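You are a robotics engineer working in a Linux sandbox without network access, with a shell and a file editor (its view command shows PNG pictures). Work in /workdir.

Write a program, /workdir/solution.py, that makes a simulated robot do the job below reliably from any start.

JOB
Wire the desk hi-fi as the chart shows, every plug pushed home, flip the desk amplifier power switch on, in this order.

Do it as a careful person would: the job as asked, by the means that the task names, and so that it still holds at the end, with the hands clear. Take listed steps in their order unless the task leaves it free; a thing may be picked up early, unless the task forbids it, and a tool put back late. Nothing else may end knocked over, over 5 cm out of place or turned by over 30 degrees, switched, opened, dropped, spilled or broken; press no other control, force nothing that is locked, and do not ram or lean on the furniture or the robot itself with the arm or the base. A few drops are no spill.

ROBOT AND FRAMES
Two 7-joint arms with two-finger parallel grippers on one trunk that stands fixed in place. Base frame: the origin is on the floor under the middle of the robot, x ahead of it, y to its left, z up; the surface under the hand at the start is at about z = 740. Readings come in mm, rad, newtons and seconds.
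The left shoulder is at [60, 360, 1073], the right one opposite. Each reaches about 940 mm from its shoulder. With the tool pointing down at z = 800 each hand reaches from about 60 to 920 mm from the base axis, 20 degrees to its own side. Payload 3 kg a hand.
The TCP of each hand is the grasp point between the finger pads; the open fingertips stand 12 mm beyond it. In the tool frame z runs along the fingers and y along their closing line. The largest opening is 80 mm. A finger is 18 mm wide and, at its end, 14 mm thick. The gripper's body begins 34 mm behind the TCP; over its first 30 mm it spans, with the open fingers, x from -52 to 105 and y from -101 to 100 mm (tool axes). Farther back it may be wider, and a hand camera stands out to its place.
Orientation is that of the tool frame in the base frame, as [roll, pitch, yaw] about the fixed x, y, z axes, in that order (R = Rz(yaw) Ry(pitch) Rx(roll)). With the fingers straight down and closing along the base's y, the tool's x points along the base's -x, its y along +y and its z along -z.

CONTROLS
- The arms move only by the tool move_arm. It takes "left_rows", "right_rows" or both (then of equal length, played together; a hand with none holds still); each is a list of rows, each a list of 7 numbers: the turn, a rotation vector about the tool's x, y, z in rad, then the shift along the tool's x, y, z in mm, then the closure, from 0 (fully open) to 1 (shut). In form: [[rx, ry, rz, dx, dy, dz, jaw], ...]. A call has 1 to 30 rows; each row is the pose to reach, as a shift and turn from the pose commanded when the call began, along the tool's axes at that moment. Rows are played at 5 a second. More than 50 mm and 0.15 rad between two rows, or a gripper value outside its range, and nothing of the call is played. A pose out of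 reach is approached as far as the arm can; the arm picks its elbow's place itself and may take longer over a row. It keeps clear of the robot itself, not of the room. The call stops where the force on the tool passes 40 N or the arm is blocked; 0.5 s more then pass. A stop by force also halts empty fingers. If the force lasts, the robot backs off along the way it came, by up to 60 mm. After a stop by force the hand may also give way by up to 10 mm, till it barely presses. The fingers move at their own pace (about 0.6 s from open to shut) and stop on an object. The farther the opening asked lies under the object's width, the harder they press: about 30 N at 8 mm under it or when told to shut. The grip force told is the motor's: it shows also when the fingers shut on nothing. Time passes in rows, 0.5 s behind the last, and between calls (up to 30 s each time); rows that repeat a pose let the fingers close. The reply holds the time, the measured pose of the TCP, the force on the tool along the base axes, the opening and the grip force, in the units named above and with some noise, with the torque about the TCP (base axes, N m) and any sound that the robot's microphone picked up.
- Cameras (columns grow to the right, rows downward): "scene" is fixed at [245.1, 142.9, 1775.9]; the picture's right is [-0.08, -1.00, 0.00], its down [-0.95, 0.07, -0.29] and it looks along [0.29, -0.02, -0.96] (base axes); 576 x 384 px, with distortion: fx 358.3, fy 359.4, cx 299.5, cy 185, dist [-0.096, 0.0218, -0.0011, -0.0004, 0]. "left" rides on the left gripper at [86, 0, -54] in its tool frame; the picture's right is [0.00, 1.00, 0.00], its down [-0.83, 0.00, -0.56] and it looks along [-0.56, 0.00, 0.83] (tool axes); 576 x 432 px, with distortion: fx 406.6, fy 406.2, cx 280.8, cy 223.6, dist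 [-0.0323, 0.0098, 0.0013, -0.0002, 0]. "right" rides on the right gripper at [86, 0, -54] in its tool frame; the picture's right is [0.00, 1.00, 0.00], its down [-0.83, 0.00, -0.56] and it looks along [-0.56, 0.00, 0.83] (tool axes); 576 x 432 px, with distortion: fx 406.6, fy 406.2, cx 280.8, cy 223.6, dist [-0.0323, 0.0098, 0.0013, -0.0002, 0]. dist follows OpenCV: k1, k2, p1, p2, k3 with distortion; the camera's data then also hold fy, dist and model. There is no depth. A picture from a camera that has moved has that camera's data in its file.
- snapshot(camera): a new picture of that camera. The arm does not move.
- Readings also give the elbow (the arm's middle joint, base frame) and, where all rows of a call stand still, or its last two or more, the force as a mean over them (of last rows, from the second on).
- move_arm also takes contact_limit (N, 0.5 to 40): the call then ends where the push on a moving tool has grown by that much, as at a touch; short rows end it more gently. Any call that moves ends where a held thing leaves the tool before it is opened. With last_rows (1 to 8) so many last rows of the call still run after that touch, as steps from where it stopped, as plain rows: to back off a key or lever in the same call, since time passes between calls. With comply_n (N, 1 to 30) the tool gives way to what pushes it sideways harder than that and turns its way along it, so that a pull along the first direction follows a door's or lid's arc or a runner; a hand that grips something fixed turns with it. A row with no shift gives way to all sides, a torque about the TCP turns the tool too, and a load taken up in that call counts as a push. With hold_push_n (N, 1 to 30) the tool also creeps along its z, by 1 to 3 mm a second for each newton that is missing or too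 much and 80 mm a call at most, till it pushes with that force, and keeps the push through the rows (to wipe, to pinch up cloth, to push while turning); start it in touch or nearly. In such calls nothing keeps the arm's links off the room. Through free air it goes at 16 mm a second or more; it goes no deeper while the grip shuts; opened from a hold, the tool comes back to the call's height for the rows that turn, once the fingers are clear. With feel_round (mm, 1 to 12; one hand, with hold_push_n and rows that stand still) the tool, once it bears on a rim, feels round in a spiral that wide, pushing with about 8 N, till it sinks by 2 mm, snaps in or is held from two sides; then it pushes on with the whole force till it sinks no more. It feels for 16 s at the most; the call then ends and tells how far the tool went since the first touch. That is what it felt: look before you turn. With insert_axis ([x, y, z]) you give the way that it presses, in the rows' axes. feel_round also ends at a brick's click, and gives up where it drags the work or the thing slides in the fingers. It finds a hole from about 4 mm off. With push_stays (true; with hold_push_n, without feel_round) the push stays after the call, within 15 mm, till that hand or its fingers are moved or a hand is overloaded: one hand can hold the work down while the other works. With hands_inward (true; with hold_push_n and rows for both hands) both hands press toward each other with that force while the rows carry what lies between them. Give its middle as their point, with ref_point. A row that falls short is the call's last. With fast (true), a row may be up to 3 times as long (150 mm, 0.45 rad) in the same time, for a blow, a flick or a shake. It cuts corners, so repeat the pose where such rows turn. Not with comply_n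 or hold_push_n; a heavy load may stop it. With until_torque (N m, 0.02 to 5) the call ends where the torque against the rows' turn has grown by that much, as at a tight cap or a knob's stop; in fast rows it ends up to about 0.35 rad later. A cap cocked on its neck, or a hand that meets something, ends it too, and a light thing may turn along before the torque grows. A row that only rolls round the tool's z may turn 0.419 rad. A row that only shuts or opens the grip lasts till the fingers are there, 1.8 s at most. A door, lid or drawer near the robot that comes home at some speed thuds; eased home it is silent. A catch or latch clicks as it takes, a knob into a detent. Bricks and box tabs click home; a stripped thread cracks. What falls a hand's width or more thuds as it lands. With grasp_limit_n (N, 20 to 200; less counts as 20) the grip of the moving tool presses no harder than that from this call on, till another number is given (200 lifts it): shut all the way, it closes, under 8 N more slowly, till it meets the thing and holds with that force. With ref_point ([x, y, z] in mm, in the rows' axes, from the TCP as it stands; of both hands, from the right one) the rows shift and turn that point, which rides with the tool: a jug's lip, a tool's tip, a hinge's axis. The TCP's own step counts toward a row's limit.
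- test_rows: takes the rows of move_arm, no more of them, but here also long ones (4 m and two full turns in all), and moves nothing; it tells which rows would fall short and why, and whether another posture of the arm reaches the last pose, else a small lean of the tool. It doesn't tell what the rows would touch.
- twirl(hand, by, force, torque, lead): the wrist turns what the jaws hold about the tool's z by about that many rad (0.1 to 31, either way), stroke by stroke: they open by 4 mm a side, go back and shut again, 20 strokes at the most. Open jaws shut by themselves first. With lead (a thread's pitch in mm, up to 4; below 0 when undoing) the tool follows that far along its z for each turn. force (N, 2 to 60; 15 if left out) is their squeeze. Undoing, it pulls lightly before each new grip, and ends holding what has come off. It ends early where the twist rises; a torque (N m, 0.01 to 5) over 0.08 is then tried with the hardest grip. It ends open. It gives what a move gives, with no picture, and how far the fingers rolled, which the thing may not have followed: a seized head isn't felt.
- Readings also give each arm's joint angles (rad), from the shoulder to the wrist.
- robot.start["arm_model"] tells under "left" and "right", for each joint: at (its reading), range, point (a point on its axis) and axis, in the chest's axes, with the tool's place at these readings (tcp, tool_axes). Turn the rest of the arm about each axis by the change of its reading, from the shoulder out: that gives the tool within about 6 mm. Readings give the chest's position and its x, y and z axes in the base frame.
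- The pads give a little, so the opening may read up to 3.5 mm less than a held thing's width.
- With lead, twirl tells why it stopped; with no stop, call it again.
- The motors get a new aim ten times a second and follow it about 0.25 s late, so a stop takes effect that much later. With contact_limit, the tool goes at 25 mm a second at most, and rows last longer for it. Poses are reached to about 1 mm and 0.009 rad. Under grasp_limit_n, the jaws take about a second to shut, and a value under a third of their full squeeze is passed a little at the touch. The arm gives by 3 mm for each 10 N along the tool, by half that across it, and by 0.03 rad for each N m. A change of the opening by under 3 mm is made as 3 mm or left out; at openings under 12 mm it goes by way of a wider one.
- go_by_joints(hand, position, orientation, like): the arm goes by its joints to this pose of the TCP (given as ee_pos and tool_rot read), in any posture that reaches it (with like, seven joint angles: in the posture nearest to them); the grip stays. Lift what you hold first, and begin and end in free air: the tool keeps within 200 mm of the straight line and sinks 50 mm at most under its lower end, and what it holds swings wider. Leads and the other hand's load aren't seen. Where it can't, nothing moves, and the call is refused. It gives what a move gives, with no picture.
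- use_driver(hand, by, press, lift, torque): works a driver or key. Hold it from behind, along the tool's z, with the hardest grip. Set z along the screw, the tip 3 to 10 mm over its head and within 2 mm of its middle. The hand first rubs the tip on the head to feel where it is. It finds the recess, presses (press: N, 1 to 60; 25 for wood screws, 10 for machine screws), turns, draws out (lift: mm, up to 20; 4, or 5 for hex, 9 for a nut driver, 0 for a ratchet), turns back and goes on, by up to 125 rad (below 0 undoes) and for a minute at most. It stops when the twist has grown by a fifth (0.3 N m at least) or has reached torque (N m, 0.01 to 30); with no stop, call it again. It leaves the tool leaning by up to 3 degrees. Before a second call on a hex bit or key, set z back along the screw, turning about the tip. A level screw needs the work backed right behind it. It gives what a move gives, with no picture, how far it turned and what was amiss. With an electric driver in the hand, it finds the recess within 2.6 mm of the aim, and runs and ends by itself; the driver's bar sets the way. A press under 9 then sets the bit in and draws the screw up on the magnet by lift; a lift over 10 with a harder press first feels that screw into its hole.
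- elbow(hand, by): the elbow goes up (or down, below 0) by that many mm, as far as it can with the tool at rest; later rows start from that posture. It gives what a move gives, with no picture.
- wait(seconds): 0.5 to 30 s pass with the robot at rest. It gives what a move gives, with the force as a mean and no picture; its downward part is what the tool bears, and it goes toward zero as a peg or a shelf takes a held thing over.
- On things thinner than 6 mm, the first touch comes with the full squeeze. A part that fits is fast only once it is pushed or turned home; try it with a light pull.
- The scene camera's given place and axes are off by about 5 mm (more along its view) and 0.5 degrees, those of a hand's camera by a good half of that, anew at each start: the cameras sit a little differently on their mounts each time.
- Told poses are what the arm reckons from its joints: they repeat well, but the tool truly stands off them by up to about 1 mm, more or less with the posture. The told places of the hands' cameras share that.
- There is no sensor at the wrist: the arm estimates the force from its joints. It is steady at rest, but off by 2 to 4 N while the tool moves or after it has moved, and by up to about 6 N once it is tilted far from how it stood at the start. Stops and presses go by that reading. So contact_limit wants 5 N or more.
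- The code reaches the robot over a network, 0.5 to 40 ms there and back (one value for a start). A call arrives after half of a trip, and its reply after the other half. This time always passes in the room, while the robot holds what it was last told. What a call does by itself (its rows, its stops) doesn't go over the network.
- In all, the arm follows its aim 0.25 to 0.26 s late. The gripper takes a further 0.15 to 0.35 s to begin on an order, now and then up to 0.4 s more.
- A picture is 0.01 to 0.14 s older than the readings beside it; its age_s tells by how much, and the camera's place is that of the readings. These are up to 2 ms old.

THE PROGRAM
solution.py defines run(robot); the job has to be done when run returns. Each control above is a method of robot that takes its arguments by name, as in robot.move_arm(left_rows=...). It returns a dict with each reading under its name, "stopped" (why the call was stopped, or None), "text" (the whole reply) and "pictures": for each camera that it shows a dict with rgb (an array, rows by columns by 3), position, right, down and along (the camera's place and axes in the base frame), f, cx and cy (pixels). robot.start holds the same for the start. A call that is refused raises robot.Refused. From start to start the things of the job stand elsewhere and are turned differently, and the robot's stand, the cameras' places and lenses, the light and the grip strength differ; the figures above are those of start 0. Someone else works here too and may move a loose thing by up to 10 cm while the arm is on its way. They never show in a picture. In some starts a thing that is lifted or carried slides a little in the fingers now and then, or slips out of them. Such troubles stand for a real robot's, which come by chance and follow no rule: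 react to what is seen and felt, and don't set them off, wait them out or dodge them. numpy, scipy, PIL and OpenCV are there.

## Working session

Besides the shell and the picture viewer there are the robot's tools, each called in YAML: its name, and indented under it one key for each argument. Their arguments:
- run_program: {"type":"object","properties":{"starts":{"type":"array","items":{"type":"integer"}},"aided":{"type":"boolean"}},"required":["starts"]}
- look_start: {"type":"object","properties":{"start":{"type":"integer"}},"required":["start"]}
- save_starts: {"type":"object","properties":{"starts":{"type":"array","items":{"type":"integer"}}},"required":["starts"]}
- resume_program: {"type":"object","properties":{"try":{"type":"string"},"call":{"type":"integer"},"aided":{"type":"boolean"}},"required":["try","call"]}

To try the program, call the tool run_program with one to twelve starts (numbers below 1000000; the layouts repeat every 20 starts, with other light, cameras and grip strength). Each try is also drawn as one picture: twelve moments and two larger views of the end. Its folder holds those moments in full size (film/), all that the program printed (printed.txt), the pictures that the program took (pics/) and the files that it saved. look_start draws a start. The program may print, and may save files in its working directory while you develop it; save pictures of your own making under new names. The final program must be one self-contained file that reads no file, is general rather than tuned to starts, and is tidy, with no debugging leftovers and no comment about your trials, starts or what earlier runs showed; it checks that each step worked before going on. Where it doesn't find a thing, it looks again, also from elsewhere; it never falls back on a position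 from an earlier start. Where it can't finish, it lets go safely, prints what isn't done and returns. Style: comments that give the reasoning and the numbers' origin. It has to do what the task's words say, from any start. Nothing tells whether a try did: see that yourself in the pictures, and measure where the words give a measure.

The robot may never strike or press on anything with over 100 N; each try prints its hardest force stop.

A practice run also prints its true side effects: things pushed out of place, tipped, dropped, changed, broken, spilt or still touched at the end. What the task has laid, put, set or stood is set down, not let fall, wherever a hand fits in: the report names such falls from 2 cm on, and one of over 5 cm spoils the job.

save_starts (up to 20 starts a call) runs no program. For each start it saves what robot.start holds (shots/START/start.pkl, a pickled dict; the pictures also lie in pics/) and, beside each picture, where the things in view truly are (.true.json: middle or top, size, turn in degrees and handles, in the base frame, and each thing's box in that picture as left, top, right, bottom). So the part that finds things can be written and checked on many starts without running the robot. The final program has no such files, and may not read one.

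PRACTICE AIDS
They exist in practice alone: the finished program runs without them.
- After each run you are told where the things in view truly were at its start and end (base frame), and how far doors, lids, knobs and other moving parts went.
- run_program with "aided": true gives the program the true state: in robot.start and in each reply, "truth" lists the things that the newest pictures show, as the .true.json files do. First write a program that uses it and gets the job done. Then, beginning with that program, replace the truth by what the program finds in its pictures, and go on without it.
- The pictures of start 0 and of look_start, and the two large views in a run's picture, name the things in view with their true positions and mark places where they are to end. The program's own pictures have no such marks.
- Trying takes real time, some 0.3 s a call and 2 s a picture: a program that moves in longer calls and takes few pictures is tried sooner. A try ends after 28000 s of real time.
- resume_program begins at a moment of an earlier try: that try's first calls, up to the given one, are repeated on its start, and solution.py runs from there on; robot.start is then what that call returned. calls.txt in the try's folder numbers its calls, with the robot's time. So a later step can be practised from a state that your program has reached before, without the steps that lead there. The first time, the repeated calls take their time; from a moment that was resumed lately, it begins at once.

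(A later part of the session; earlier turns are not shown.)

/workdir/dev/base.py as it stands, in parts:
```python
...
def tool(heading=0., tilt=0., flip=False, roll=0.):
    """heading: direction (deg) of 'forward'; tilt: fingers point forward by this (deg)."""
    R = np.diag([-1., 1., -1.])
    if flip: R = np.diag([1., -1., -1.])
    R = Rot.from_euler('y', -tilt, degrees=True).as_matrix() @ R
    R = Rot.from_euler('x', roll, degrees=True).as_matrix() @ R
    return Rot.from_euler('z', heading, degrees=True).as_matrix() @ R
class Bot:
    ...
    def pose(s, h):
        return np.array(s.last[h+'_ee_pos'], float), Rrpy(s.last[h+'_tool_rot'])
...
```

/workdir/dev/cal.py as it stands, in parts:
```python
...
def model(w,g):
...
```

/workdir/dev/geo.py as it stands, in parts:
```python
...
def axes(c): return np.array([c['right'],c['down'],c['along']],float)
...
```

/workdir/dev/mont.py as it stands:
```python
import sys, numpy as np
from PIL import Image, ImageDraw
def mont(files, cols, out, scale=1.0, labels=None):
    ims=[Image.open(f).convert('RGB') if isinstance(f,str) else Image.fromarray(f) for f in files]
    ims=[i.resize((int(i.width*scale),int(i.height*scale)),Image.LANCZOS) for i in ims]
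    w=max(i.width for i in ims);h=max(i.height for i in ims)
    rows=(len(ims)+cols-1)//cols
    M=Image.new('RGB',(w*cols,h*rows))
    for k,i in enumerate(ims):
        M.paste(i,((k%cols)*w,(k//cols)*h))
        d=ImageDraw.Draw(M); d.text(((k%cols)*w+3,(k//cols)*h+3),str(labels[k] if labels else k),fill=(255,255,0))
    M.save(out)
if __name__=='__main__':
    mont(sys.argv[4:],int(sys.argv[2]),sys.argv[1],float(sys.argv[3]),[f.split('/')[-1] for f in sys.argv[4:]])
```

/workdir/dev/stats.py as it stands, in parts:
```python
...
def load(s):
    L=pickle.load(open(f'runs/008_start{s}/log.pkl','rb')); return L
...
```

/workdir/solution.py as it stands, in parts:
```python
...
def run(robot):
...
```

```bash
mkdir -p /workdir/src; cd /workdir; cat > src/a_head.py <<'E'
"""Wire the desk hi-fi as its chart shows, then switch the amplifier on.

The chart joins each lead to the two sockets that bear its colour. For every socket the
robot finds a plug of that colour from above, measures the socket from the front, takes
the plug, measures how it sits in the fingers, feels it into the hole and looks whether
it is home. A plug that cannot be taken where it lies is first moved to a free spot.

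Lengths are in mm, forces in N and angles in degrees unless said otherwise. The frame of
a plug has x along its pins, that of a box has x into its socket face; both have z up.
"""
import itertools
import re
from collections import namedtuple

import cv2
import numpy as np
from scipy.optimize import least_squares
from scipy.spatial.transform import Rotation

# ---------------------------------------------------------------------------------------
# The hi-fi. Sizes are measured on the parts; where they stand is found anew in each run.
# ---------------------------------------------------------------------------------------

DESK = 740.0
LYING = DESK + 7.0              # axis of a lying plug: both kinds are 14 thick
SOCKET_HEIGHT = DESK + 36.3
FACE_FOOT = DESK + 8.0          # the boxes stand on a recessed plinth
BOX_DEPTH = 150.0

# Along a plug's axis, from its middle: the black strain relief runs from -reach to rear,
# the coloured body on to front, the brass on to reach. The box's face is at seat when the
# plug is home. The TCP goes at grip, the fingers leaning forward by tilt: so the hand
# stays clear of the box when the plug is home, and the hand camera clear of the desk.
Kind = namedtuple('Kind', 'width reach rear front seat pins grip tilt')
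PHONO = Kind(14.0, 24.5, -14.5, 11.5, 15.5, (0.0,), -5.5, 22.0)
BANANA = Kind(32.0, 27.0, -17.0, 11.0, 11.0, (-9.5, 9.5), -18.0, 27.0)
KINDS = {'orange': PHONO, 'white': PHONO, 'red': PHONO, 'green': BANANA, 'blue': BANANA}

# sockets: colour -> place to the left of the face's middle. tone: see View.
# extras: what stands on top, as (x from, x to, y from, y to, height over the desk).
BoxType = namedtuple('BoxType', 'width height tone sockets extras')
BOX_TYPES = {
    'amplifier': BoxType(260, 70, (0.5, -0.03, -1.0),
                         {'white': 105.0, 'red': 63.0, 'blue': -5.0, 'green': -80.0},
                         [(55, 150, -50, 50, 142), (55, 150, -130, 130, 112)]),
    'converter': BoxType(140, 66, (-0.02, 0.07, -0.05),
                         {'orange': 42.5, 'white': -3.5, 'red': -46.0}, [(50, 110, -30, 30, 120)]),
    'player': BoxType(150, 69, (-0.03, 0.09, -0.73), {'orange': -35.0}, []),
    'left speaker': BoxType(110, 190, (-0.03, 0.1, -1.2), {'blue': 0.0}, []),
    'right speaker': BoxType(110, 190, (-0.05, -0.02, -1.3), {'green': 0.0}, []),
}

# The chart. Each lead's first socket is the one from which its other plug, trailing along,
# comes to lie in the open. Blue is last, since once plugged in it runs past all the others.
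CHART = {
    'orange': ('converter', 'player'),
    'white': ('converter', 'amplifier'),
    'red': ('amplifier', 'converter'),
    'green': ('amplifier', 'right speaker'),
    'blue': ('left speaker', 'amplifier'),
}

# The power switch is a lever on the amplifier's top: its pivot in that box's frame, its
# length, and how far it leans from upright (towards the face when off, away when on).
SWITCH_PIVOT = np.array([27.0, -85.0, DESK + 70 - SOCKET_HEIGHT])
SWITCH_LENGTH = 15.0
SWITCH_LEAN = 18.0

UP = np.array([0.0, 0.0, 1.0])


class Pose:
    """A frame, given by its origin and the matrix whose columns are its axes."""

    def __init__(self, origin, axes=np.eye(3)):
        self.origin = np.array(origin, float)
        self.axes = axes

    def __call__(self, points):
        return np.asarray(points, float) @ self.axes.T + self.origin

    def __matmul__(self, inner):
        return Pose(self(inner.origin), self.axes @ inner.axes)

    def inverse(self):
        return Pose(-self.origin @ self.axes, self.axes.T)

    def shifted(self, by):
        return Pose(self.origin + by, self.axes)

    @property
    def heading(self):
        """Read off the y axis, which stays level in plugs, boxes and tools alike."""
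        return float(np.degrees(np.arctan2(-self.axes[0, 1], self.axes[1, 1])))


def turn(heading, pitch=0.0):
    """Axes of a thing that points along heading, its nose lowered by pitch."""
    return Rotation.from_euler('ZY', [heading, pitch], degrees=True).as_matrix()


def ahead(heading):
    return turn(heading)[:, 0]


def tool_pose(origin, heading, tilt):
    """Fingers down, leaning along heading by tilt, with the camera behind them."""
    return Pose(origin, turn(heading, -tilt) @ np.diag([-1.0, 1.0, -1.0]))


def wrap(angle):
    return (angle + 180.0) % 360.0 - 180.0


def grid(*axes):
    """All combinations of the given values, one to a row."""
    return np.stack(np.meshgrid(*axes, indexing='ij'), -1).reshape(-1, len(axes)).astype(float)


def circle(radius, count):
    angles = np.linspace(0, 2 * np.pi, count, endpoint=False)
    return radius * np.c_[np.cos(angles), np.sin(angles)]


def ramp(values, start, end):
    """0 at start, 1 at end."""
    return np.clip((values - start) / (end - start), 0.0, 1.0)


class Box:
    """A box of the hi-fi; its pose has the origin mid-face at the height of the sockets."""

    def __init__(self, name, pose):
        self.name, self.pose, self.type = name, pose, BOX_TYPES[name]
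        self.filled = set()

    def socket(self, colour):
        return self.pose @ Pose([0, self.type.sockets[colour], 0])

    def seat(self, colour):
        """The pose of a plug that is home."""
        return self.socket(colour) @ Pose([-KINDS[colour].seat, 0, 0])

    def blocks(self, plugs=True):
        """The room it takes up, as (x from, x to, y from, y to, height over the desk)."""
        half = self.type.width / 2
        blocks = [(0, BOX_DEPTH, -half, half, self.type.height), *self.type.extras]
        for colour in self.filled if plugs else ():
            kind, y = KINDS[colour], self.type.sockets[colour]
            blocks.append((-kind.seat - kind.reach, 0, y - kind.width / 2, y + kind.width / 2,
                           SOCKET_HEIGHT + 7 - DESK))
        return np.array(blocks, float)


E
cat > src/b_see.py <<'E'
# ---------------------------------------------------------------------------------------
# Seeing
# ---------------------------------------------------------------------------------------

def to_pixels(picture, points):
    """Points in the camera's frame -> column and row, by OpenCV's lens model."""
    depth = np.maximum(points[..., 2], 1.0)
    x, y = points[..., 0] / depth, points[..., 1] / depth
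    k1, k2, p1, p2, k3 = picture.get('dist', np.zeros(5))
    r2 = np.minimum(x * x + y * y, 2.0)
    gain = 1 + r2 * (k1 + r2 * (k2 + r2 * k3))
    u = x * gain + 2 * p1 * x * y + p2 * (r2 + 2 * x * x)
    v = y * gain + p1 * (r2 + 2 * y * y) + 2 * p2 * x * y
    return np.stack([picture['f'] * u + picture['cx'],
                     picture.get('fy', picture['f']) * v + picture['cy']], -1)


def sample(image, pixels):
    """The image at fractional pixels; NaN outside it."""
    flat = pixels.reshape(-1, 2).astype(np.float32)
    rows = np.resize(flat, (-(-len(flat) // 1024), 1024, 2))    # remap limits each side
    values = cv2.remap(image, rows, None, cv2.INTER_LINEAR, borderValue=[np.nan] * 4)
    channels = image.shape[2:]
    return values.reshape(-1, *channels)[:len(flat)].reshape(*pixels.shape[:-1], *channels)


def search(score, spans, steps):
    """The best parameters within +-spans, and their score: a full grid, then finer ones."""
    steps = np.array(steps, float)
    trials = grid(*[np.arange(-span, span + step / 2, step) for span, step in zip(spans, steps)])
    for _ in range(5):
        scores = score(trials)
        best = trials[scores.argmax()]
        steps = steps / 2
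        trials = best + grid(*[(0, -1, 1)] * len(steps)) * steps
    return best, float(scores.max())


def finger_points(opening, side):
    """Corners of one finger in the tool frame: 14 thick at the pad, 26 from 20 behind the TCP."""
    return np.array([(x, side * (opening / 2 + y), z) for x in (-8.75, 8.75)
                     for z, thickness in ((12.2, 14), (-5, 15), (-20, 26), (-34, 26))
                     for y in (0, thickness)])


def pad_edges(opening):
    """Points on the outline of the black finger pads, their tangents, and the pads' middles."""
    # Straight pieces of one pad's outline, y counted from its gripping face; point counts.
    pieces = [((6.3, 1.5, 11.71), (6.3, 8.0, 11.71), 8), ((8.75, 9.38, 8.5), (8.75, 9.43, -4.5), 8),
              ((7.0, 8.03, -5.7), (-6.0, 8.08, -5.7), 8), ((-9.32, 0.26, 5.5), (-9.32, 0.26, 9.0), 3),
              ((-5.5, 0.26, 12.56), (-3.0, 0.26, 12.56), 3)]
    points = np.vstack([np.linspace(a, b, n) for a, b, n in pieces]) + [0, opening / 2, 0]
    tangents = np.vstack([np.tile(np.subtract(b, a), (n, 1)) for a, b, n in pieces])
    middles = np.tile([0, opening / 2 + 4, 3], (len(points), 1))
    return [np.vstack([part, part * [1, -1, 1]]) for part in (points, tangents, middles)]


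def image_normals(project, points, tangents):
    along = project(points + 0.01 * tangents) - project(points)
    return along[..., ::-1] * [1, -1] / np.linalg.norm(along, axis=-1, keepdims=True)


def calibrate_mount(picture, told, opening):
    """The camera's true pose in the tool frame, from the pads against the desk; else None.

    The told mount is off by some 3 mm and 0.25 degrees, too much for a 4.5 mm hole.
    """
    def mount(error):
        return Pose(told.origin + error[:3], Rotation.from_rotvec(error[3:]).as_matrix() @ told.axes)

    def project(points, error=np.zeros(6)):
        return to_pixels(picture, mount(error).inverse()(points))

    def contrast(pixels, reach):
        return np.nan_to_num(sample(grey, pixels + reach * normals) - sample(grey, pixels - reach * normals))

    grey = cv2.GaussianBlur(picture['rgb'].mean(2, dtype=np.float32), (0, 0), 0.8)
    points, tangents, middles = pad_edges(opening)
    normals = image_normals(project, points, tangents)
    normals *= np.sign(((project(points) - project(middles)) * normals).sum(1))[:, None]
    shift, _ = search(lambda shifts: np.clip(contrast(project(points - shifts[:, None]), 2), -30, 30).sum(1),
                      (10, 10, 10), (0.7, 0.7, 0.7))
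    error, spread = np.r_[shift, 0, 0, 0], np.array([3, 3, 3, 0.003, 0.003, 0.003])
    for reach in (4, 2, 2):
        # The edge lies at the middle of the brightness step along each normal.
        offsets = np.arange(-reach, reach + 0.05, 0.1)[:, None]
        steps = contrast(project(points, error) + offsets[..., None] * normals, 1)
        peak = offsets[steps.argmax(0), 0]
        weights = np.clip(steps - 0.6 * steps.max(0), 0, None) * (abs(offsets - peak) < 2.5) + 1e-9
        edges = project(points, error) + ((weights * offsets).sum(0) / weights.sum(0))[:, None] * normals
        good = (steps.max(0) > 6) & (abs(peak) < reach - 0.05) & (edges[:, 1] < len(grey) - 5)
        fit = least_squares(
            lambda e: np.r_[((project(points, e) - edges) * normals).sum(1)[good] / 0.3, e / spread],
            error, loss='soft_l1', x_scale=spread)
        error = fit.x
    # Good edges fit to 0.15 px; 30 points are both pads' two longest pieces.
    return mount(error) if (abs(fit.fun[:-6]) < 1.5).sum() >= 30 else None


class View:
    """A hand camera's picture, with the fingers blanked out (NaN).

    tone holds log(red/green), log(blue/green) and log brightness, each less that of the
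    cream desk, which takes out the light's and the camera's colour cast.
    """

    def __init__(self, picture, tool, mount, opening):
        self.picture, self.tool, self.camera = picture, tool, tool @ mount
        self.rgb = cv2.GaussianBlur(picture['rgb'].astype(np.float32), (0, 0), 0.8)
        log = np.log(self.rgb + 4)
        tone = np.dstack([log[..., 0] - log[..., 1], log[..., 2] - log[..., 1], log.mean(2)])
        near_half = tone[:len(tone) // 2:2, ::2].reshape(-1, 3)
        cream = np.hypot(near_half[:, 0] - 0.12, near_half[:, 1] + 0.25) < 0.15
        self.tone = tone - np.median(near_half[cream] if cream.any() else near_half, 0)
        fingers = np.zeros(log.shape[:2], np.uint8)
        for side in (-1, 1):
            corners = self.project(tool(finger_points(opening + 1, side)))
            cv2.fillConvexPoly(fingers, cv2.convexHull(corners.round().astype(np.int32)), 1)
        self.rgb[fingers > 0] = self.tone[fingers > 0] = np.nan

    def project(self, points):
        return to_pixels(self.picture, self.camera.inverse()(points))

    def tone_at(self, points):
        return sample(self.tone, self.project(points))

    def cast(self, points, height):
        """Where the lines of sight through points reach that height."""
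        rays = np.asarray(points) - self.camera.origin
        return self.camera.origin + rays * ((height - self.camera.origin[2]) / rays[..., 2:])

    def edge_score(self, points, normals, groups):
        """How well outlines (trials x points x 3) lie on colour steps.

        Steps are averaged within each group before taking their size, so that grain cancels,
        and the root keeps one strong edge from outvoting several faint ones.
        """
        pixels = self.project(points)
        steps = np.nan_to_num(sample(self.rgb, pixels + 1.2 * normals) - sample(self.rgb, pixels - 1.2 * normals))
        members = (groups == np.unique(groups)[:, None]).astype(np.float32)
        sizes = members.sum(1)
        means = np.linalg.norm((members / sizes[:, None]) @ steps, axis=-1)
        return np.sqrt(means + 1) @ sizes


def likeness(tone, colour):
    """0..1: how much tones look like that material.

    The bounds lie about half way between the materials' tones: red (1.1, 0), orange
    (0.55, -0.6), brass (0.17, -0.55), green (-0.7, -0.3), blue (-0.4, 0.7), white
    (-0.04, 0.11, brighter than the desk by 0.2), black (darker than the desk by 1.3).
    """
    red, blue, light = np.moveaxis(np.nan_to_num(tone), -1, 0)
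    if colour == 'red':
        return ramp(red, 0.4, 0.7) * ramp(blue, -0.38, -0.22)
    if colour == 'orange':
        return ramp(red, 0.25, 0.4) * ramp(blue, -0.18, -0.33) * ramp(red, 0.95, 0.8)
    if colour == 'brass':
        return ramp(blue, -0.12, -0.3) * ramp(red, 0.45, 0.3) * ramp(red, -0.1, 0.0)
    if colour == 'green':
        return ramp(red, -0.2, -0.4) * ramp(blue, 0.1, -0.05)
    if colour == 'blue':
        return ramp(blue, 0.25, 0.45)
    if colour == 'white':
        return ramp(blue, 0.03, 0.07) * ramp(light, -0.08, 0.08) * ramp(red, -0.25, -0.15)
    return ramp(light, -0.6, -1.0) * ramp(abs(red), 0.55, 0.3)


def socket_pattern(box_type, colour):
    """A socket's patches as (points in its frame, tone), tones as on the shaded face.

    A phono socket is a coloured ring, 18 across, round a brass one of 10. A speaker socket
    is a coloured field of 42 x 22 with a black (left) and a red disc of 13.
    """
    paint = {'orange': (0.38, -0.45, -0.45), 'red': (0.62, -0.14, -0.6), 'white': (0.0, 0.04, 0.0),
             'blue': (-0.28, 0.58, -0.75), 'green': (-0.52, -0.31, -1.0)}[colour]
    if KINDS[colour] is PHONO:
        patches = [(circle(6.8, 6)[:3], paint), (circle(6.8, 6)[3:], paint),
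                   (circle(3.0, 4), (0.27, -0.35, -0.4)), ([(14, 0), (-14, 0), (0, -14)], box_type.tone)]
    else:
        patches = [([(18.5, 7), (18.5, -7), (0, 7)], paint), ([(-18.5, 7), (-18.5, -7), (0, -7)], paint),
                   (circle(4.3, 4) - [9.5, 0], (0.5, 0.15, -0.77)), (circle(4.3, 4) + [9.5, 0], (-0.2, 0.2, -1.1)),
                   ([(27, 0), (-27, 0), (12, -16), (-12, -16)], box_type.tone)]
    return [(np.insert(np.array(points, float), 0, 0, axis=1), np.array(tone)) for points, tone in patches]


def socket_misfit(view, box_type, colour, places, axes=np.eye(3)):
    """0..1 for each place: how unlike that socket it looks (NaN if out of sight)."""
    misfits = []
    for points, tone in socket_pattern(box_type, colour):
        seen = view.tone_at(places[:, None] + points @ axes.T).mean(1)
        # Gloss and shade move the brightness about twice as much as the hue.
        misfits.append(1 - np.exp(-0.5 * (((seen - tone) / (0.22, 0.25, 0.5)) ** 2).sum(1)))
    return np.mean(misfits, 0)


def find_boxes(views):
    """The boxes, to about 5 mm, by their rows of sockets in views from afar; None if one lacks."""
    xs, ys = np.arange(480, 900, 2), np.arange(-640, 760, 2)        # as far as the hands reach
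    places = grid(xs, ys, [SOCKET_HEIGHT])
    free = np.ones(len(ys), bool)
    boxes = {}
    for name, box_type in BOX_TYPES.items():
        maps = {}
        for colour in box_type.sockets:
            misfit = np.fmin.reduce([socket_misfit(view, box_type, colour, places) for view in views])
            maps[colour] = np.nan_to_num(misfit, nan=1.0).reshape(len(xs), len(ys))
        best = (1.0, None)
        for heading in sorted(range(-12, 13, 2), key=abs):
            left = ahead(heading + 90)[:2]
            misfit = np.mean([np.roll(maps[colour], -np.round(left * y / 2).astype(int), (0, 1))
                              for colour, y in box_type.sockets.items()], 0)
            misfit[:, ~free] = 1.0
            i, j = np.unravel_index(misfit.argmin(), misfit.shape)
            if misfit[i, j] < best[0] - 1e-6:
                best = (misfit[i, j], Pose([xs[i], ys[j], SOCKET_HEIGHT], turn(heading)))
        if best[0] > BOX_MISFIT:
            return None
        boxes[name] = Box(name, best[1])
        free &= abs(ys - best[1].origin[1]) > box_type.width / 2 + 40
    return boxes


BOX_MISFIT = 0.5


def socket_outline(colour):
    """Points, tangents and edge groups of a socket's rings, in its frame."""
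    rings = [(0, 2.25), (0, 5), (0, 8.5)] if KINDS[colour] is PHONO else \
        [(y, radius) for y in BANANA.pins for radius in (3.2, 6.5)]
    unit = circle(1, 20)
    points = np.vstack([unit * radius + [y, 0] for y, radius in rings])
    tangents = np.tile(unit[:, ::-1] * [-1, 1], (len(rings), 1))
    return np.insert(points, 0, 0, 1), np.insert(tangents, 0, 0, 1), np.arange(len(points)) // len(unit)


def measure_socket(view, box, colour):
    """The box's pose as fitted to one empty socket and the face's foot; None if not there."""
    def with_heading(socket):
        """Turn the socket's frame till the foot of the face lies on the line seen there."""
        half = box.type.width / 2 - 8
        ys = np.arange(-half, half, 2.5) - box.type.sockets[colour]
        points, left = socket(grid([0], ys, [FACE_FOOT - SOCKET_HEIGHT])), socket.axes[:, 1]
        normals = image_normals(view.project, points, left)

        def score(trials):
            inward = trials[:, :1] - np.tan(np.radians(trials[:, 1:])) * ys
            return view.edge_score(points + inward[..., None] * socket.axes[:, 0], normals, np.arange(len(ys)) // 10)

        (_, angle), _ = search(score, (3, 14), (0.5, 0.5))
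        return Pose(socket.origin, turn(socket.heading + angle))

    def with_place(socket, span):
        points, tangents, groups = socket_outline(colour)
        points, tangents = socket(points), tangents @ socket.axes.T
        normals = image_normals(view.project, points, tangents)
        shift, _ = search(lambda trials: view.edge_score(points + np.insert(trials, 2, 0, 1)[:, None], normals, groups),
                          (span, span), (0.5, 0.5))
        return socket.shifted(np.r_[shift, 0])

    socket = box.socket(colour)
    places = socket.origin + grid(np.arange(-16, 17), np.arange(-16, 17), [0])
    misfit = np.nan_to_num(socket_misfit(view, box.type, colour, places, socket.axes), nan=1.0)
    if misfit.min() > BOX_MISFIT:
        return None
    socket = with_place(Pose(places[misfit.argmin()], socket.axes), 3.5)
    socket = with_place(with_heading(socket), 1.0)
    return socket @ Pose([0, -box.type.sockets[colour], 0])


E
cat > dev/lib.py <<'E'
import sys, glob, pickle, json, re
sys.path.insert(0,'/workdir/dev')
exec(compile(''.join(open(f).read() for f in sorted(glob.glob('/workdir/src/[a-z]_*.py'))),'SRC','exec'))
from mont import mont
_A=np.arcsin(.5627)
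NOM=Pose([86,0,-54],np.array([[0,1,0],[-np.cos(_A),0,-np.sin(_A)],[-np.sin(_A),0,np.cos(_A)]]).T)
def rtool(r,h): return Pose(r[h+'_ee_pos'],Rotation.from_euler('xyz',r[h+'_tool_rot']).as_matrix())
TN={'amplifier':'desk amplifier','converter':'desk converter','player':'desk disc player','left speaker':'left desk speaker','right speaker':'right desk speaker'}
def true_boxes(things):
    T={t['name']:t for t in things}; out={}
    for n,k in TN.items():
        if k in T:
            h=T[k]['yaw']+90; o=np.array(T[k]['centre'])-75*ahead(h); o[2]=SOCKET_HEIGHT; out[n]=Pose(o,turn(h))
    sw=T.get('desk amplifier power switch')
    if sw and 'amplifier' not in out:
        h=np.degrees(np.arctan2(-sw['axis'][0],sw['axis'][1])); out['amplifier']=Pose(np.array(sw['pivot'])-turn(h)@SWITCH_PIVOT,turn(h))
    return out
def gam(im,g=.7): return (255*(np.nan_to_num(im).clip(0,255)/255.)**g).astype(np.uint8)
E
cat > /tmp/a.py <<'E'
exec(open('/workdir/dev/lib.py').read())
import time
for s in range(102,111):
    L=pickle.load(open(f'runs/008_start{s}/log.pkl','rb')); TB=true_boxes([x for t,h,r in L for x in r['truth']])
    t0=time.time(); M={h:calibrate_mount(r['pictures'][h],NOM,r[h+'_opening']) for t,h,r in L if t=='cal'}; t1=time.time()
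    B=find_boxes([View(r['pictures'][h],rtool(r,h),NOM,80) for t,h,r in L if t=='survey']); t2=time.time()
    print(s,[None if m is None else np.degrees(Rotation.from_matrix(m.axes@NOM.axes.T).as_rotvec()).round(2).tolist() for m in M.values()],round(t1-t0,1),round(t2-t1,1), B and [(B[n].pose.origin-TB[n].origin)[:2].round().tolist() for n in B if n in TB])
    if not B: continue
    o=[]
    for t,h,r in L:
        if t!='face': continue
        v=View(r['pictures'][h],rtool(r,h),M[h],80)
        for n,b in B.items():
            for c in b.type.sockets:
                if abs(b.socket(c).origin[1]-v.tool.origin[1])<60 and n in TB:
                    p=measure_socket(v,b,c)
                    if p is None: o.append(f'{n[:3]}{c[0]} None'); continue
                    k=Pose([0,b.type.sockets[c],0]); d=(TB[n]@k).inverse()((p@k).origin)
                    o.append(f'{n[:3]}{c[0]} {d[0]:.1f},{d[1]:.1f},{p.heading-TB[n].heading:.1f}')
    print('    ',' | '.join(o))
E
python3 /tmp/a.py
```

```text
102 [[0.03, 0.29, -0.02], [-0.09, -0.12, 0.02]] 0.4 3.9 [[1.0, 1.0], [-0.0, 8.0], [-0.0, -1.0]]
     lefb -2.3,2.8,-0.7 | ampw -0.9,-0.2,-0.6 | ampr None | ampb -0.5,-0.2,0.5 | ampg None | rigg -0.5,0.6,0.1
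103 [[-0.25, 0.07, 0.05], [0.03, -0.05, -0.14]] 0.3 3.9 [[-1.0, 4.0], [-1.0, 4.0], [3.0, -3.0], [1.0, -2.0], [-1.0, 4.0]]
     lefb -0.6,0.3,-1.0 | ampw 2.7,0.6,-0.6 | ampr None | plao -0.2,0.0,1.0 | ampb 1.6,0.8,0.4 | ampg None | cono -0.6,-0.2,0.2 | conw -0.6,-0.1,0.2 | conr -0.5,0.5,0.2 | rigg 2.1,0.3,0.7
104 [[0.38, -0.33, -0.14], [-0.06, 0.01, -0.15]] 0.3 4.0 [[3.0, 0.0], [-7.0, 5.0], [-4.0, 3.0], [1.0, -5.0]]
     lefb -0.8,0.2,-1.1 | ampw 1.0,0.4,-1.0 | ampr None | plao -0.4,0.0,0.1 | ampb 1.0,0.4,1.7 | ampg None | rigg 0.9,-0.7,0.5
105 [[0.09, -0.12, -0.07], [-0.3, -0.25, 0.02]] 0.3 3.8 [[-6.0, -1.0], [1.0, -2.0], [-1.0, -2.0], [3.0, -1.0], [-6.0, -2.0]]
     lefb 0.6,-0.5,0.4 | ampw -1.3,-0.2,-0.5 | ampr None | plao -1.1,-0.7,0.0 | ampb -1.1,-0.5,-0.1 | ampg None | cono -1.0,-0.9,-0.2 | conw -1.1,-0.7,-0.4 | conr -1.2,0.1,-0.3 | rigg -1.9,-0.5,3.0
106 [[-0.06, 0.01, 0.05], [-0.17, -0.13, 0.02]] 0.3 4.0 [[-2.0, -3.0], [3.0, 2.0], [4.0, 3.0], [4.0, 4.0], [-2.0, -5.0]]
     lefb 1.4,0.4,0.2 | ampw 0.9,0.7,-1.0 | ampr None | plao 1.6,0.4,-0.2 | ampb 0.5,0.5,-0.2 | ampg None | cono -5.4,-1.7,0.2 | conw 0.8,-0.7,0.2 | conr 0.8,-0.1,0.2 | rigg 0.1,-0.3,2.5
107 [[-0.03, 0.05, -0.06], [0.13, -0.12, 0.22]] 0.3 3.7 [[-3.0, 4.0], [5.0, -1.0], [6.0, 3.0], [-4.0, 4.0]]
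     lefb 0.5,-0.6,-1.5 | ampw -0.1,-1.1,-0.6 | ampr None | plao 0.8,-1.1,1.0 | ampb -1.1,-1.0,1.7 | ampg None | rigg -1.3,-1.4,2.2
108 [[-0.08, -0.2, -0.12], [-0.13, -0.07, 0.22]] 0.3 3.9 [[-3.0, 3.0], [-7.0, 1.0], [-2.0, 4.0]]
     lefb -1.5,-0.1,-3.8 | ampw -2.1,0.1,-0.6 | ampr None | ampb -1.8,0.1,0.8 | ampg None | rigg -2.6,-0.1,0.1
109 [[-0.08, 0.23, -0.06], [0.06, 0.03, -0.16]] 0.3 4.0 [[3.0, 6.0], [1.0, 3.0], [3.0, 3.0], [1.0, 5.0]]
     lefb -0.4,0.2,-7.5 | ampw -0.6,0.4,-0.5 | ampr None | plao -0.3,0.0,1.0 | ampb -0.8,0.2,0.3 | ampg None | rigg -0.8,0.0,0.0
110 [[0.34, -0.01, -0.3], [-0.27, -0.29, -0.05]] 0.3 4.2 [[-3.0, -1.0], [-5.0, 4.0], [-3.0, 3.0], [-4.0, -0.0], [-5.0, -0.0]]
     lefb 0.2,0.9,-2.8 | ampw -3.4,-1.2,-0.3 | ampr None | plao 0.2,0.4,1.0 | ampb -2.4,-1.1,0.4 | ampg None | cono 0.7,-0.1,0.3 | conw 0.9,-0.1,0.3 | conr 0.9,0.4,0.3 | rigg -2.9,0.4,2.9
```

```bash
cd /workdir; cat > /tmp/b.py <<'E'
exec(open('/workdir/dev/lib.py').read())
out=[]
for s,n,c in ((109,'left speaker','blue'),(108,'left speaker','blue'),(110,'right speaker','green'),(105,'right speaker','green'),(106,'converter','orange'),(104,'amplifier','green')):
    L=pickle.load(open(f'runs/008_start{s}/log.pkl','rb')); TB=true_boxes([x for t,h,r in L for x in r['truth']])
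    M={h:calibrate_mount(r['pictures'][h],NOM,r[h+'_opening']) for t,h,r in L if t=='cal'}
    b=Box(n,TB[n])
    for t,h,r in L:
        if t=='face' and abs(b.socket(c).origin[1]-r[h+'_ee_pos'][1])<60:
            v=View(r['pictures'][h],rtool(r,h),M[h],80); im=gam(r['pictures'][h]['rgb'],.6)
            for q in v.project(b.pose(grid([0],np.arange(-50,51,10),[FACE_FOOT-SOCKET_HEIGHT]))): cv2.circle(im,tuple(q.round().astype(int).tolist()),1,(0,255,255),-1)
            out.append(im)
            print(s,n,[v.tone_at(b.socket(c)(p)).mean(0).round(2).tolist() for p,t in socket_pattern(b.type,c)])
mont(out,3,'view/a.png',1)
E
python3 /tmp/b.py
```

```text
109 left speaker [[-0.4300000071525574, 0.6800000071525574, -0.7200000286102295], [-0.4300000071525574, 0.6800000071525574, -0.800000011920929], [0.9399999976158142, -0.009999999776482582, -0.8799999952316284], [0.009999999776482582, 0.029999999329447746, -1.2699999809265137], [0.03999999910593033, -0.03999999910593033, -1.409999966621399]]
108 left speaker [[-0.4399999976158142, 0.6800000071525574, -0.7900000214576721], [-0.4699999988079071, 0.6800000071525574, -0.8100000023841858], [0.949999988079071, -0.05999999865889549, -0.949999988079071], [0.0, 0.009999999776482582, -1.340000033378601], [0.019999999552965164, -0.03999999910593033, -1.440000057220459]]
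110 right speaker [[-0.7699999809265137, -0.4099999964237213, -0.8299999833106995], [-0.7699999809265137, -0.4399999976158142, -0.9300000071525574], [0.7900000214576721, -0.15000000596046448, -0.8899999856948853], [-0.09000000357627869, -0.07000000029802322, -1.159999966621399], [0.05000000074505806, -0.09000000357627869, -1.4700000286102295]]
105 right speaker [[-0.7099999785423279, -0.41999998688697815, -0.8899999856948853], [-0.7099999785423279, -0.44999998807907104, -1.0299999713897705], [0.9200000166893005, -0.18000000715255737, -1.0199999809265137], [-0.029999999329447746, -0.09000000357627869, -1.3200000524520874], [0.05000000074505806, -0.10000000149011612, -1.4800000190734863]]
106 converter [[0.5600000023841858, -1.2799999713897705, -0.7799999713897705], [0.5400000214576721, -1.2000000476837158, -0.8100000023841858], [0.14000000059604645, -0.4000000059604645, -0.4099999964237213], [-0.019999999552965164, 0.07000000029802322, -0.09000000357627869]]
104 amplifier [[-0.800000011920929, -0.5699999928474426, -1.2799999713897705], [-0.800000011920929, -0.5799999833106995, -1.350000023841858], [1.1299999952316284, -0.18000000715255737, -1.3600000143051147], [-0.0, -0.18000000715255737, -1.809999942779541], [0.9300000071525574, -0.17000000178813934, -1.840000033378601]]
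```

View /workdir/view/a.png

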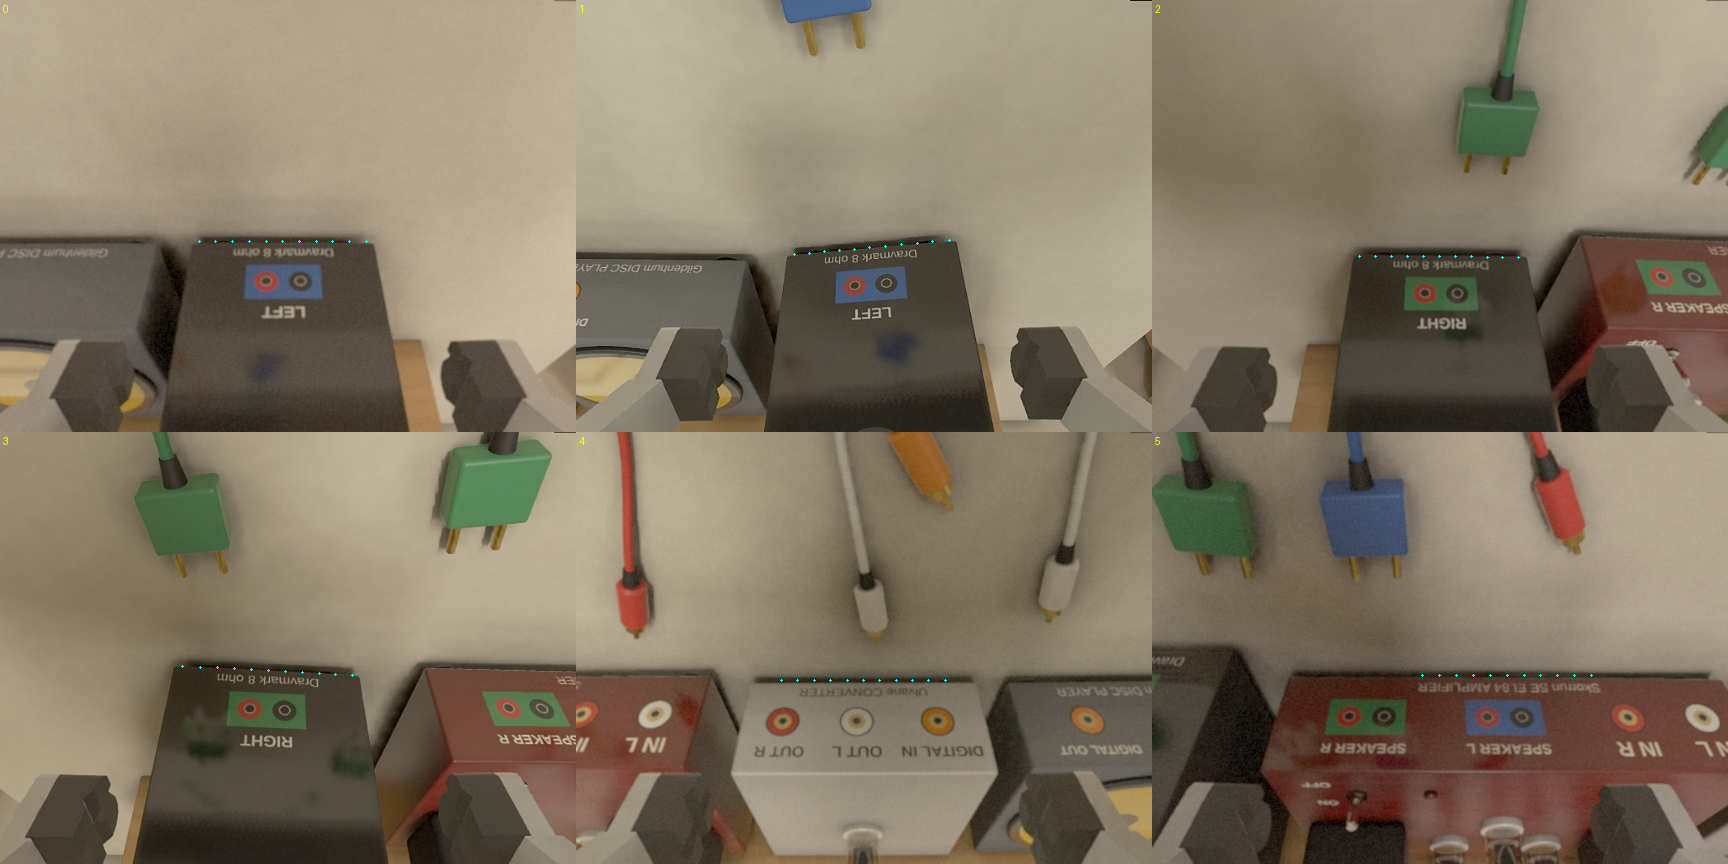

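```bash
cd /workdir; cat > /tmp/b.py <<'E'
exec(open('/workdir/dev/lib.py').read())
R={}
for s in range(102,111):
    L=pickle.load(open(f'runs/008_start{s}/log.pkl','rb')); TB=true_boxes([x for t,h,r in L for x in r['truth']])
    M={h:calibrate_mount(r['pictures'][h],NOM,r[h+'_opening']) for t,h,r in L if t=='cal'}
    for t,h,r in L:
        if t not in('face','survey'): continue
        v=View(r['pictures'][h],rtool(r,h),M[h],80)
        for n in TB:
            b=Box(n,TB[n])
            for c in b.type.sockets:
                so=b.socket(c)
                if t=='face' and abs(so.origin[1]-r[h+'_ee_pos'][1])>70: continue
                u=v.project(so.origin)
                if not(25<u[0]<550 and u[1]<320): continue
                P,T,G=socket_outline(c); P=so(P); N=image_normals(v.project,P,T@so.axes.T)
                d,_=search(lambda q:v.edge_score(P+np.insert(q,2,0,1)[:,None],N,G),(4,3),(.5,.5)); so=so.shifted(np.r_[d,0])
                names=['paint','paint','gold','face'] if KINDS[c] is PHONO else ['paint','paint','rdisc','kdisc','face']
                for nm,(p,_) in zip(names,socket_pattern(b.type,c)):
                    R.setdefault((nm+' '+(c if nm=='paint' else n if nm=='face' else ''),t),[]).append(v.tone_at(so(p)).mean(0))
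for k,v in sorted(R.items()):
    v=np.array(v,float); print(k[0].ljust(20),k[1][:4],*[np.nanpercentile(v[:,i],[3,50,97]).round(2) for i in range(3)])
E
python3 /tmp/b.py
```

```text
face amplifier       face [0.49 0.75 0.94] [-0.27 -0.17 -0.07] [-1.7  -1.42 -1.06]
face amplifier       surv [0.44 0.53 0.7 ] [-0.17 -0.04  0.02] [-1.44 -1.12 -0.96]
face converter       face [-0.03 -0.02 -0.01] [0.06 0.07 0.08] [-0.19 -0.16  0.02]
face converter       surv [-0.03 -0.02 -0.01] [0.05 0.07 0.09] [-0.22 -0.07  0.07]
face left speaker    face [0.01 0.04 0.06] [-0.11 -0.05 -0.03] [-1.53 -1.42 -1.29]
face left speaker    surv [-0.01  0.01  0.03] [-0.04 -0.01  0.06] [-1.53 -1.4  -1.18]
face player          face [-0.04 -0.03 -0.02] [0.07 0.1  0.11] [-0.95 -0.85 -0.74]
face player          surv [-0.03 -0.02 -0.01] [0.06 0.09 0.1 ] [-0.92 -0.81 -0.64]
face right speaker   face [0.02 0.07 0.1 ] [-0.19 -0.13 -0.05] [-1.67 -1.57 -1.36]
face right speaker   surv [-0.01  0.01  0.03] [-0.12 -0.08 -0.05] [-1.52 -1.44 -1.27]
gold                 face [0.09 0.11 0.14] [-0.38 -0.32 -0.28] [-0.53 -0.4  -0.27]
gold                 surv [0.05 0.25 0.38] [-0.47 -0.24 -0.11] [-0.64 -0.39 -0.13]
kdisc                face [-0.19  0.01  0.07] [-0.21 -0.06  0.08] [-1.9  -1.45 -1.2 ]
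kdisc                surv [-0.26 -0.14 -0.08] [-0.23  0.22  0.37] [-1.42 -1.21 -0.94]
paint blue           face [-0.62 -0.43 -0.39] [0.64 0.67 0.73] [-0.91 -0.72 -0.56]
paint blue           surv [-0.36 -0.3  -0.18] [0.58 0.61 0.65] [-0.99 -0.77 -0.59]
paint green          face [-1.06 -0.76 -0.68] [-0.58 -0.49 -0.4 ] [-1.28 -1.03 -0.81]
paint green          surv [-0.6  -0.53 -0.47] [-0.42 -0.35 -0.31] [-1.15 -0.99 -0.76]
paint orange         face [0.56 0.57 0.6 ] [-1.37 -1.14 -0.99] [-0.88 -0.79 -0.71]
paint orange         surv [0.34 0.4  0.42] [-0.55 -0.48 -0.39] [-0.74 -0.57 -0.31]
paint red            face [0.99 1.2  1.34] [-0.39 -0.29 -0.13] [-1.39 -1.14 -0.79]
paint red            surv [0.5  0.68 0.75] [-0.23 -0.17 -0.13] [-0.95 -0.74 -0.53]
paint white          face [-0.03 -0.03 -0.02] [0.05 0.06 0.08] [0.   0.08 0.18]
paint white          surv [-0.02 -0.    0.04] [0.02 0.05 0.07] [-0.2   0.04  0.14]
rdisc                face [0.88 1.02 1.19] [-0.23 -0.11  0.05] [-1.24 -0.97 -0.69]
rdisc                surv [0.48 0.54 0.64] [-0.19  0.19  0.33] [-1.04 -0.85 -0.6 ]
```

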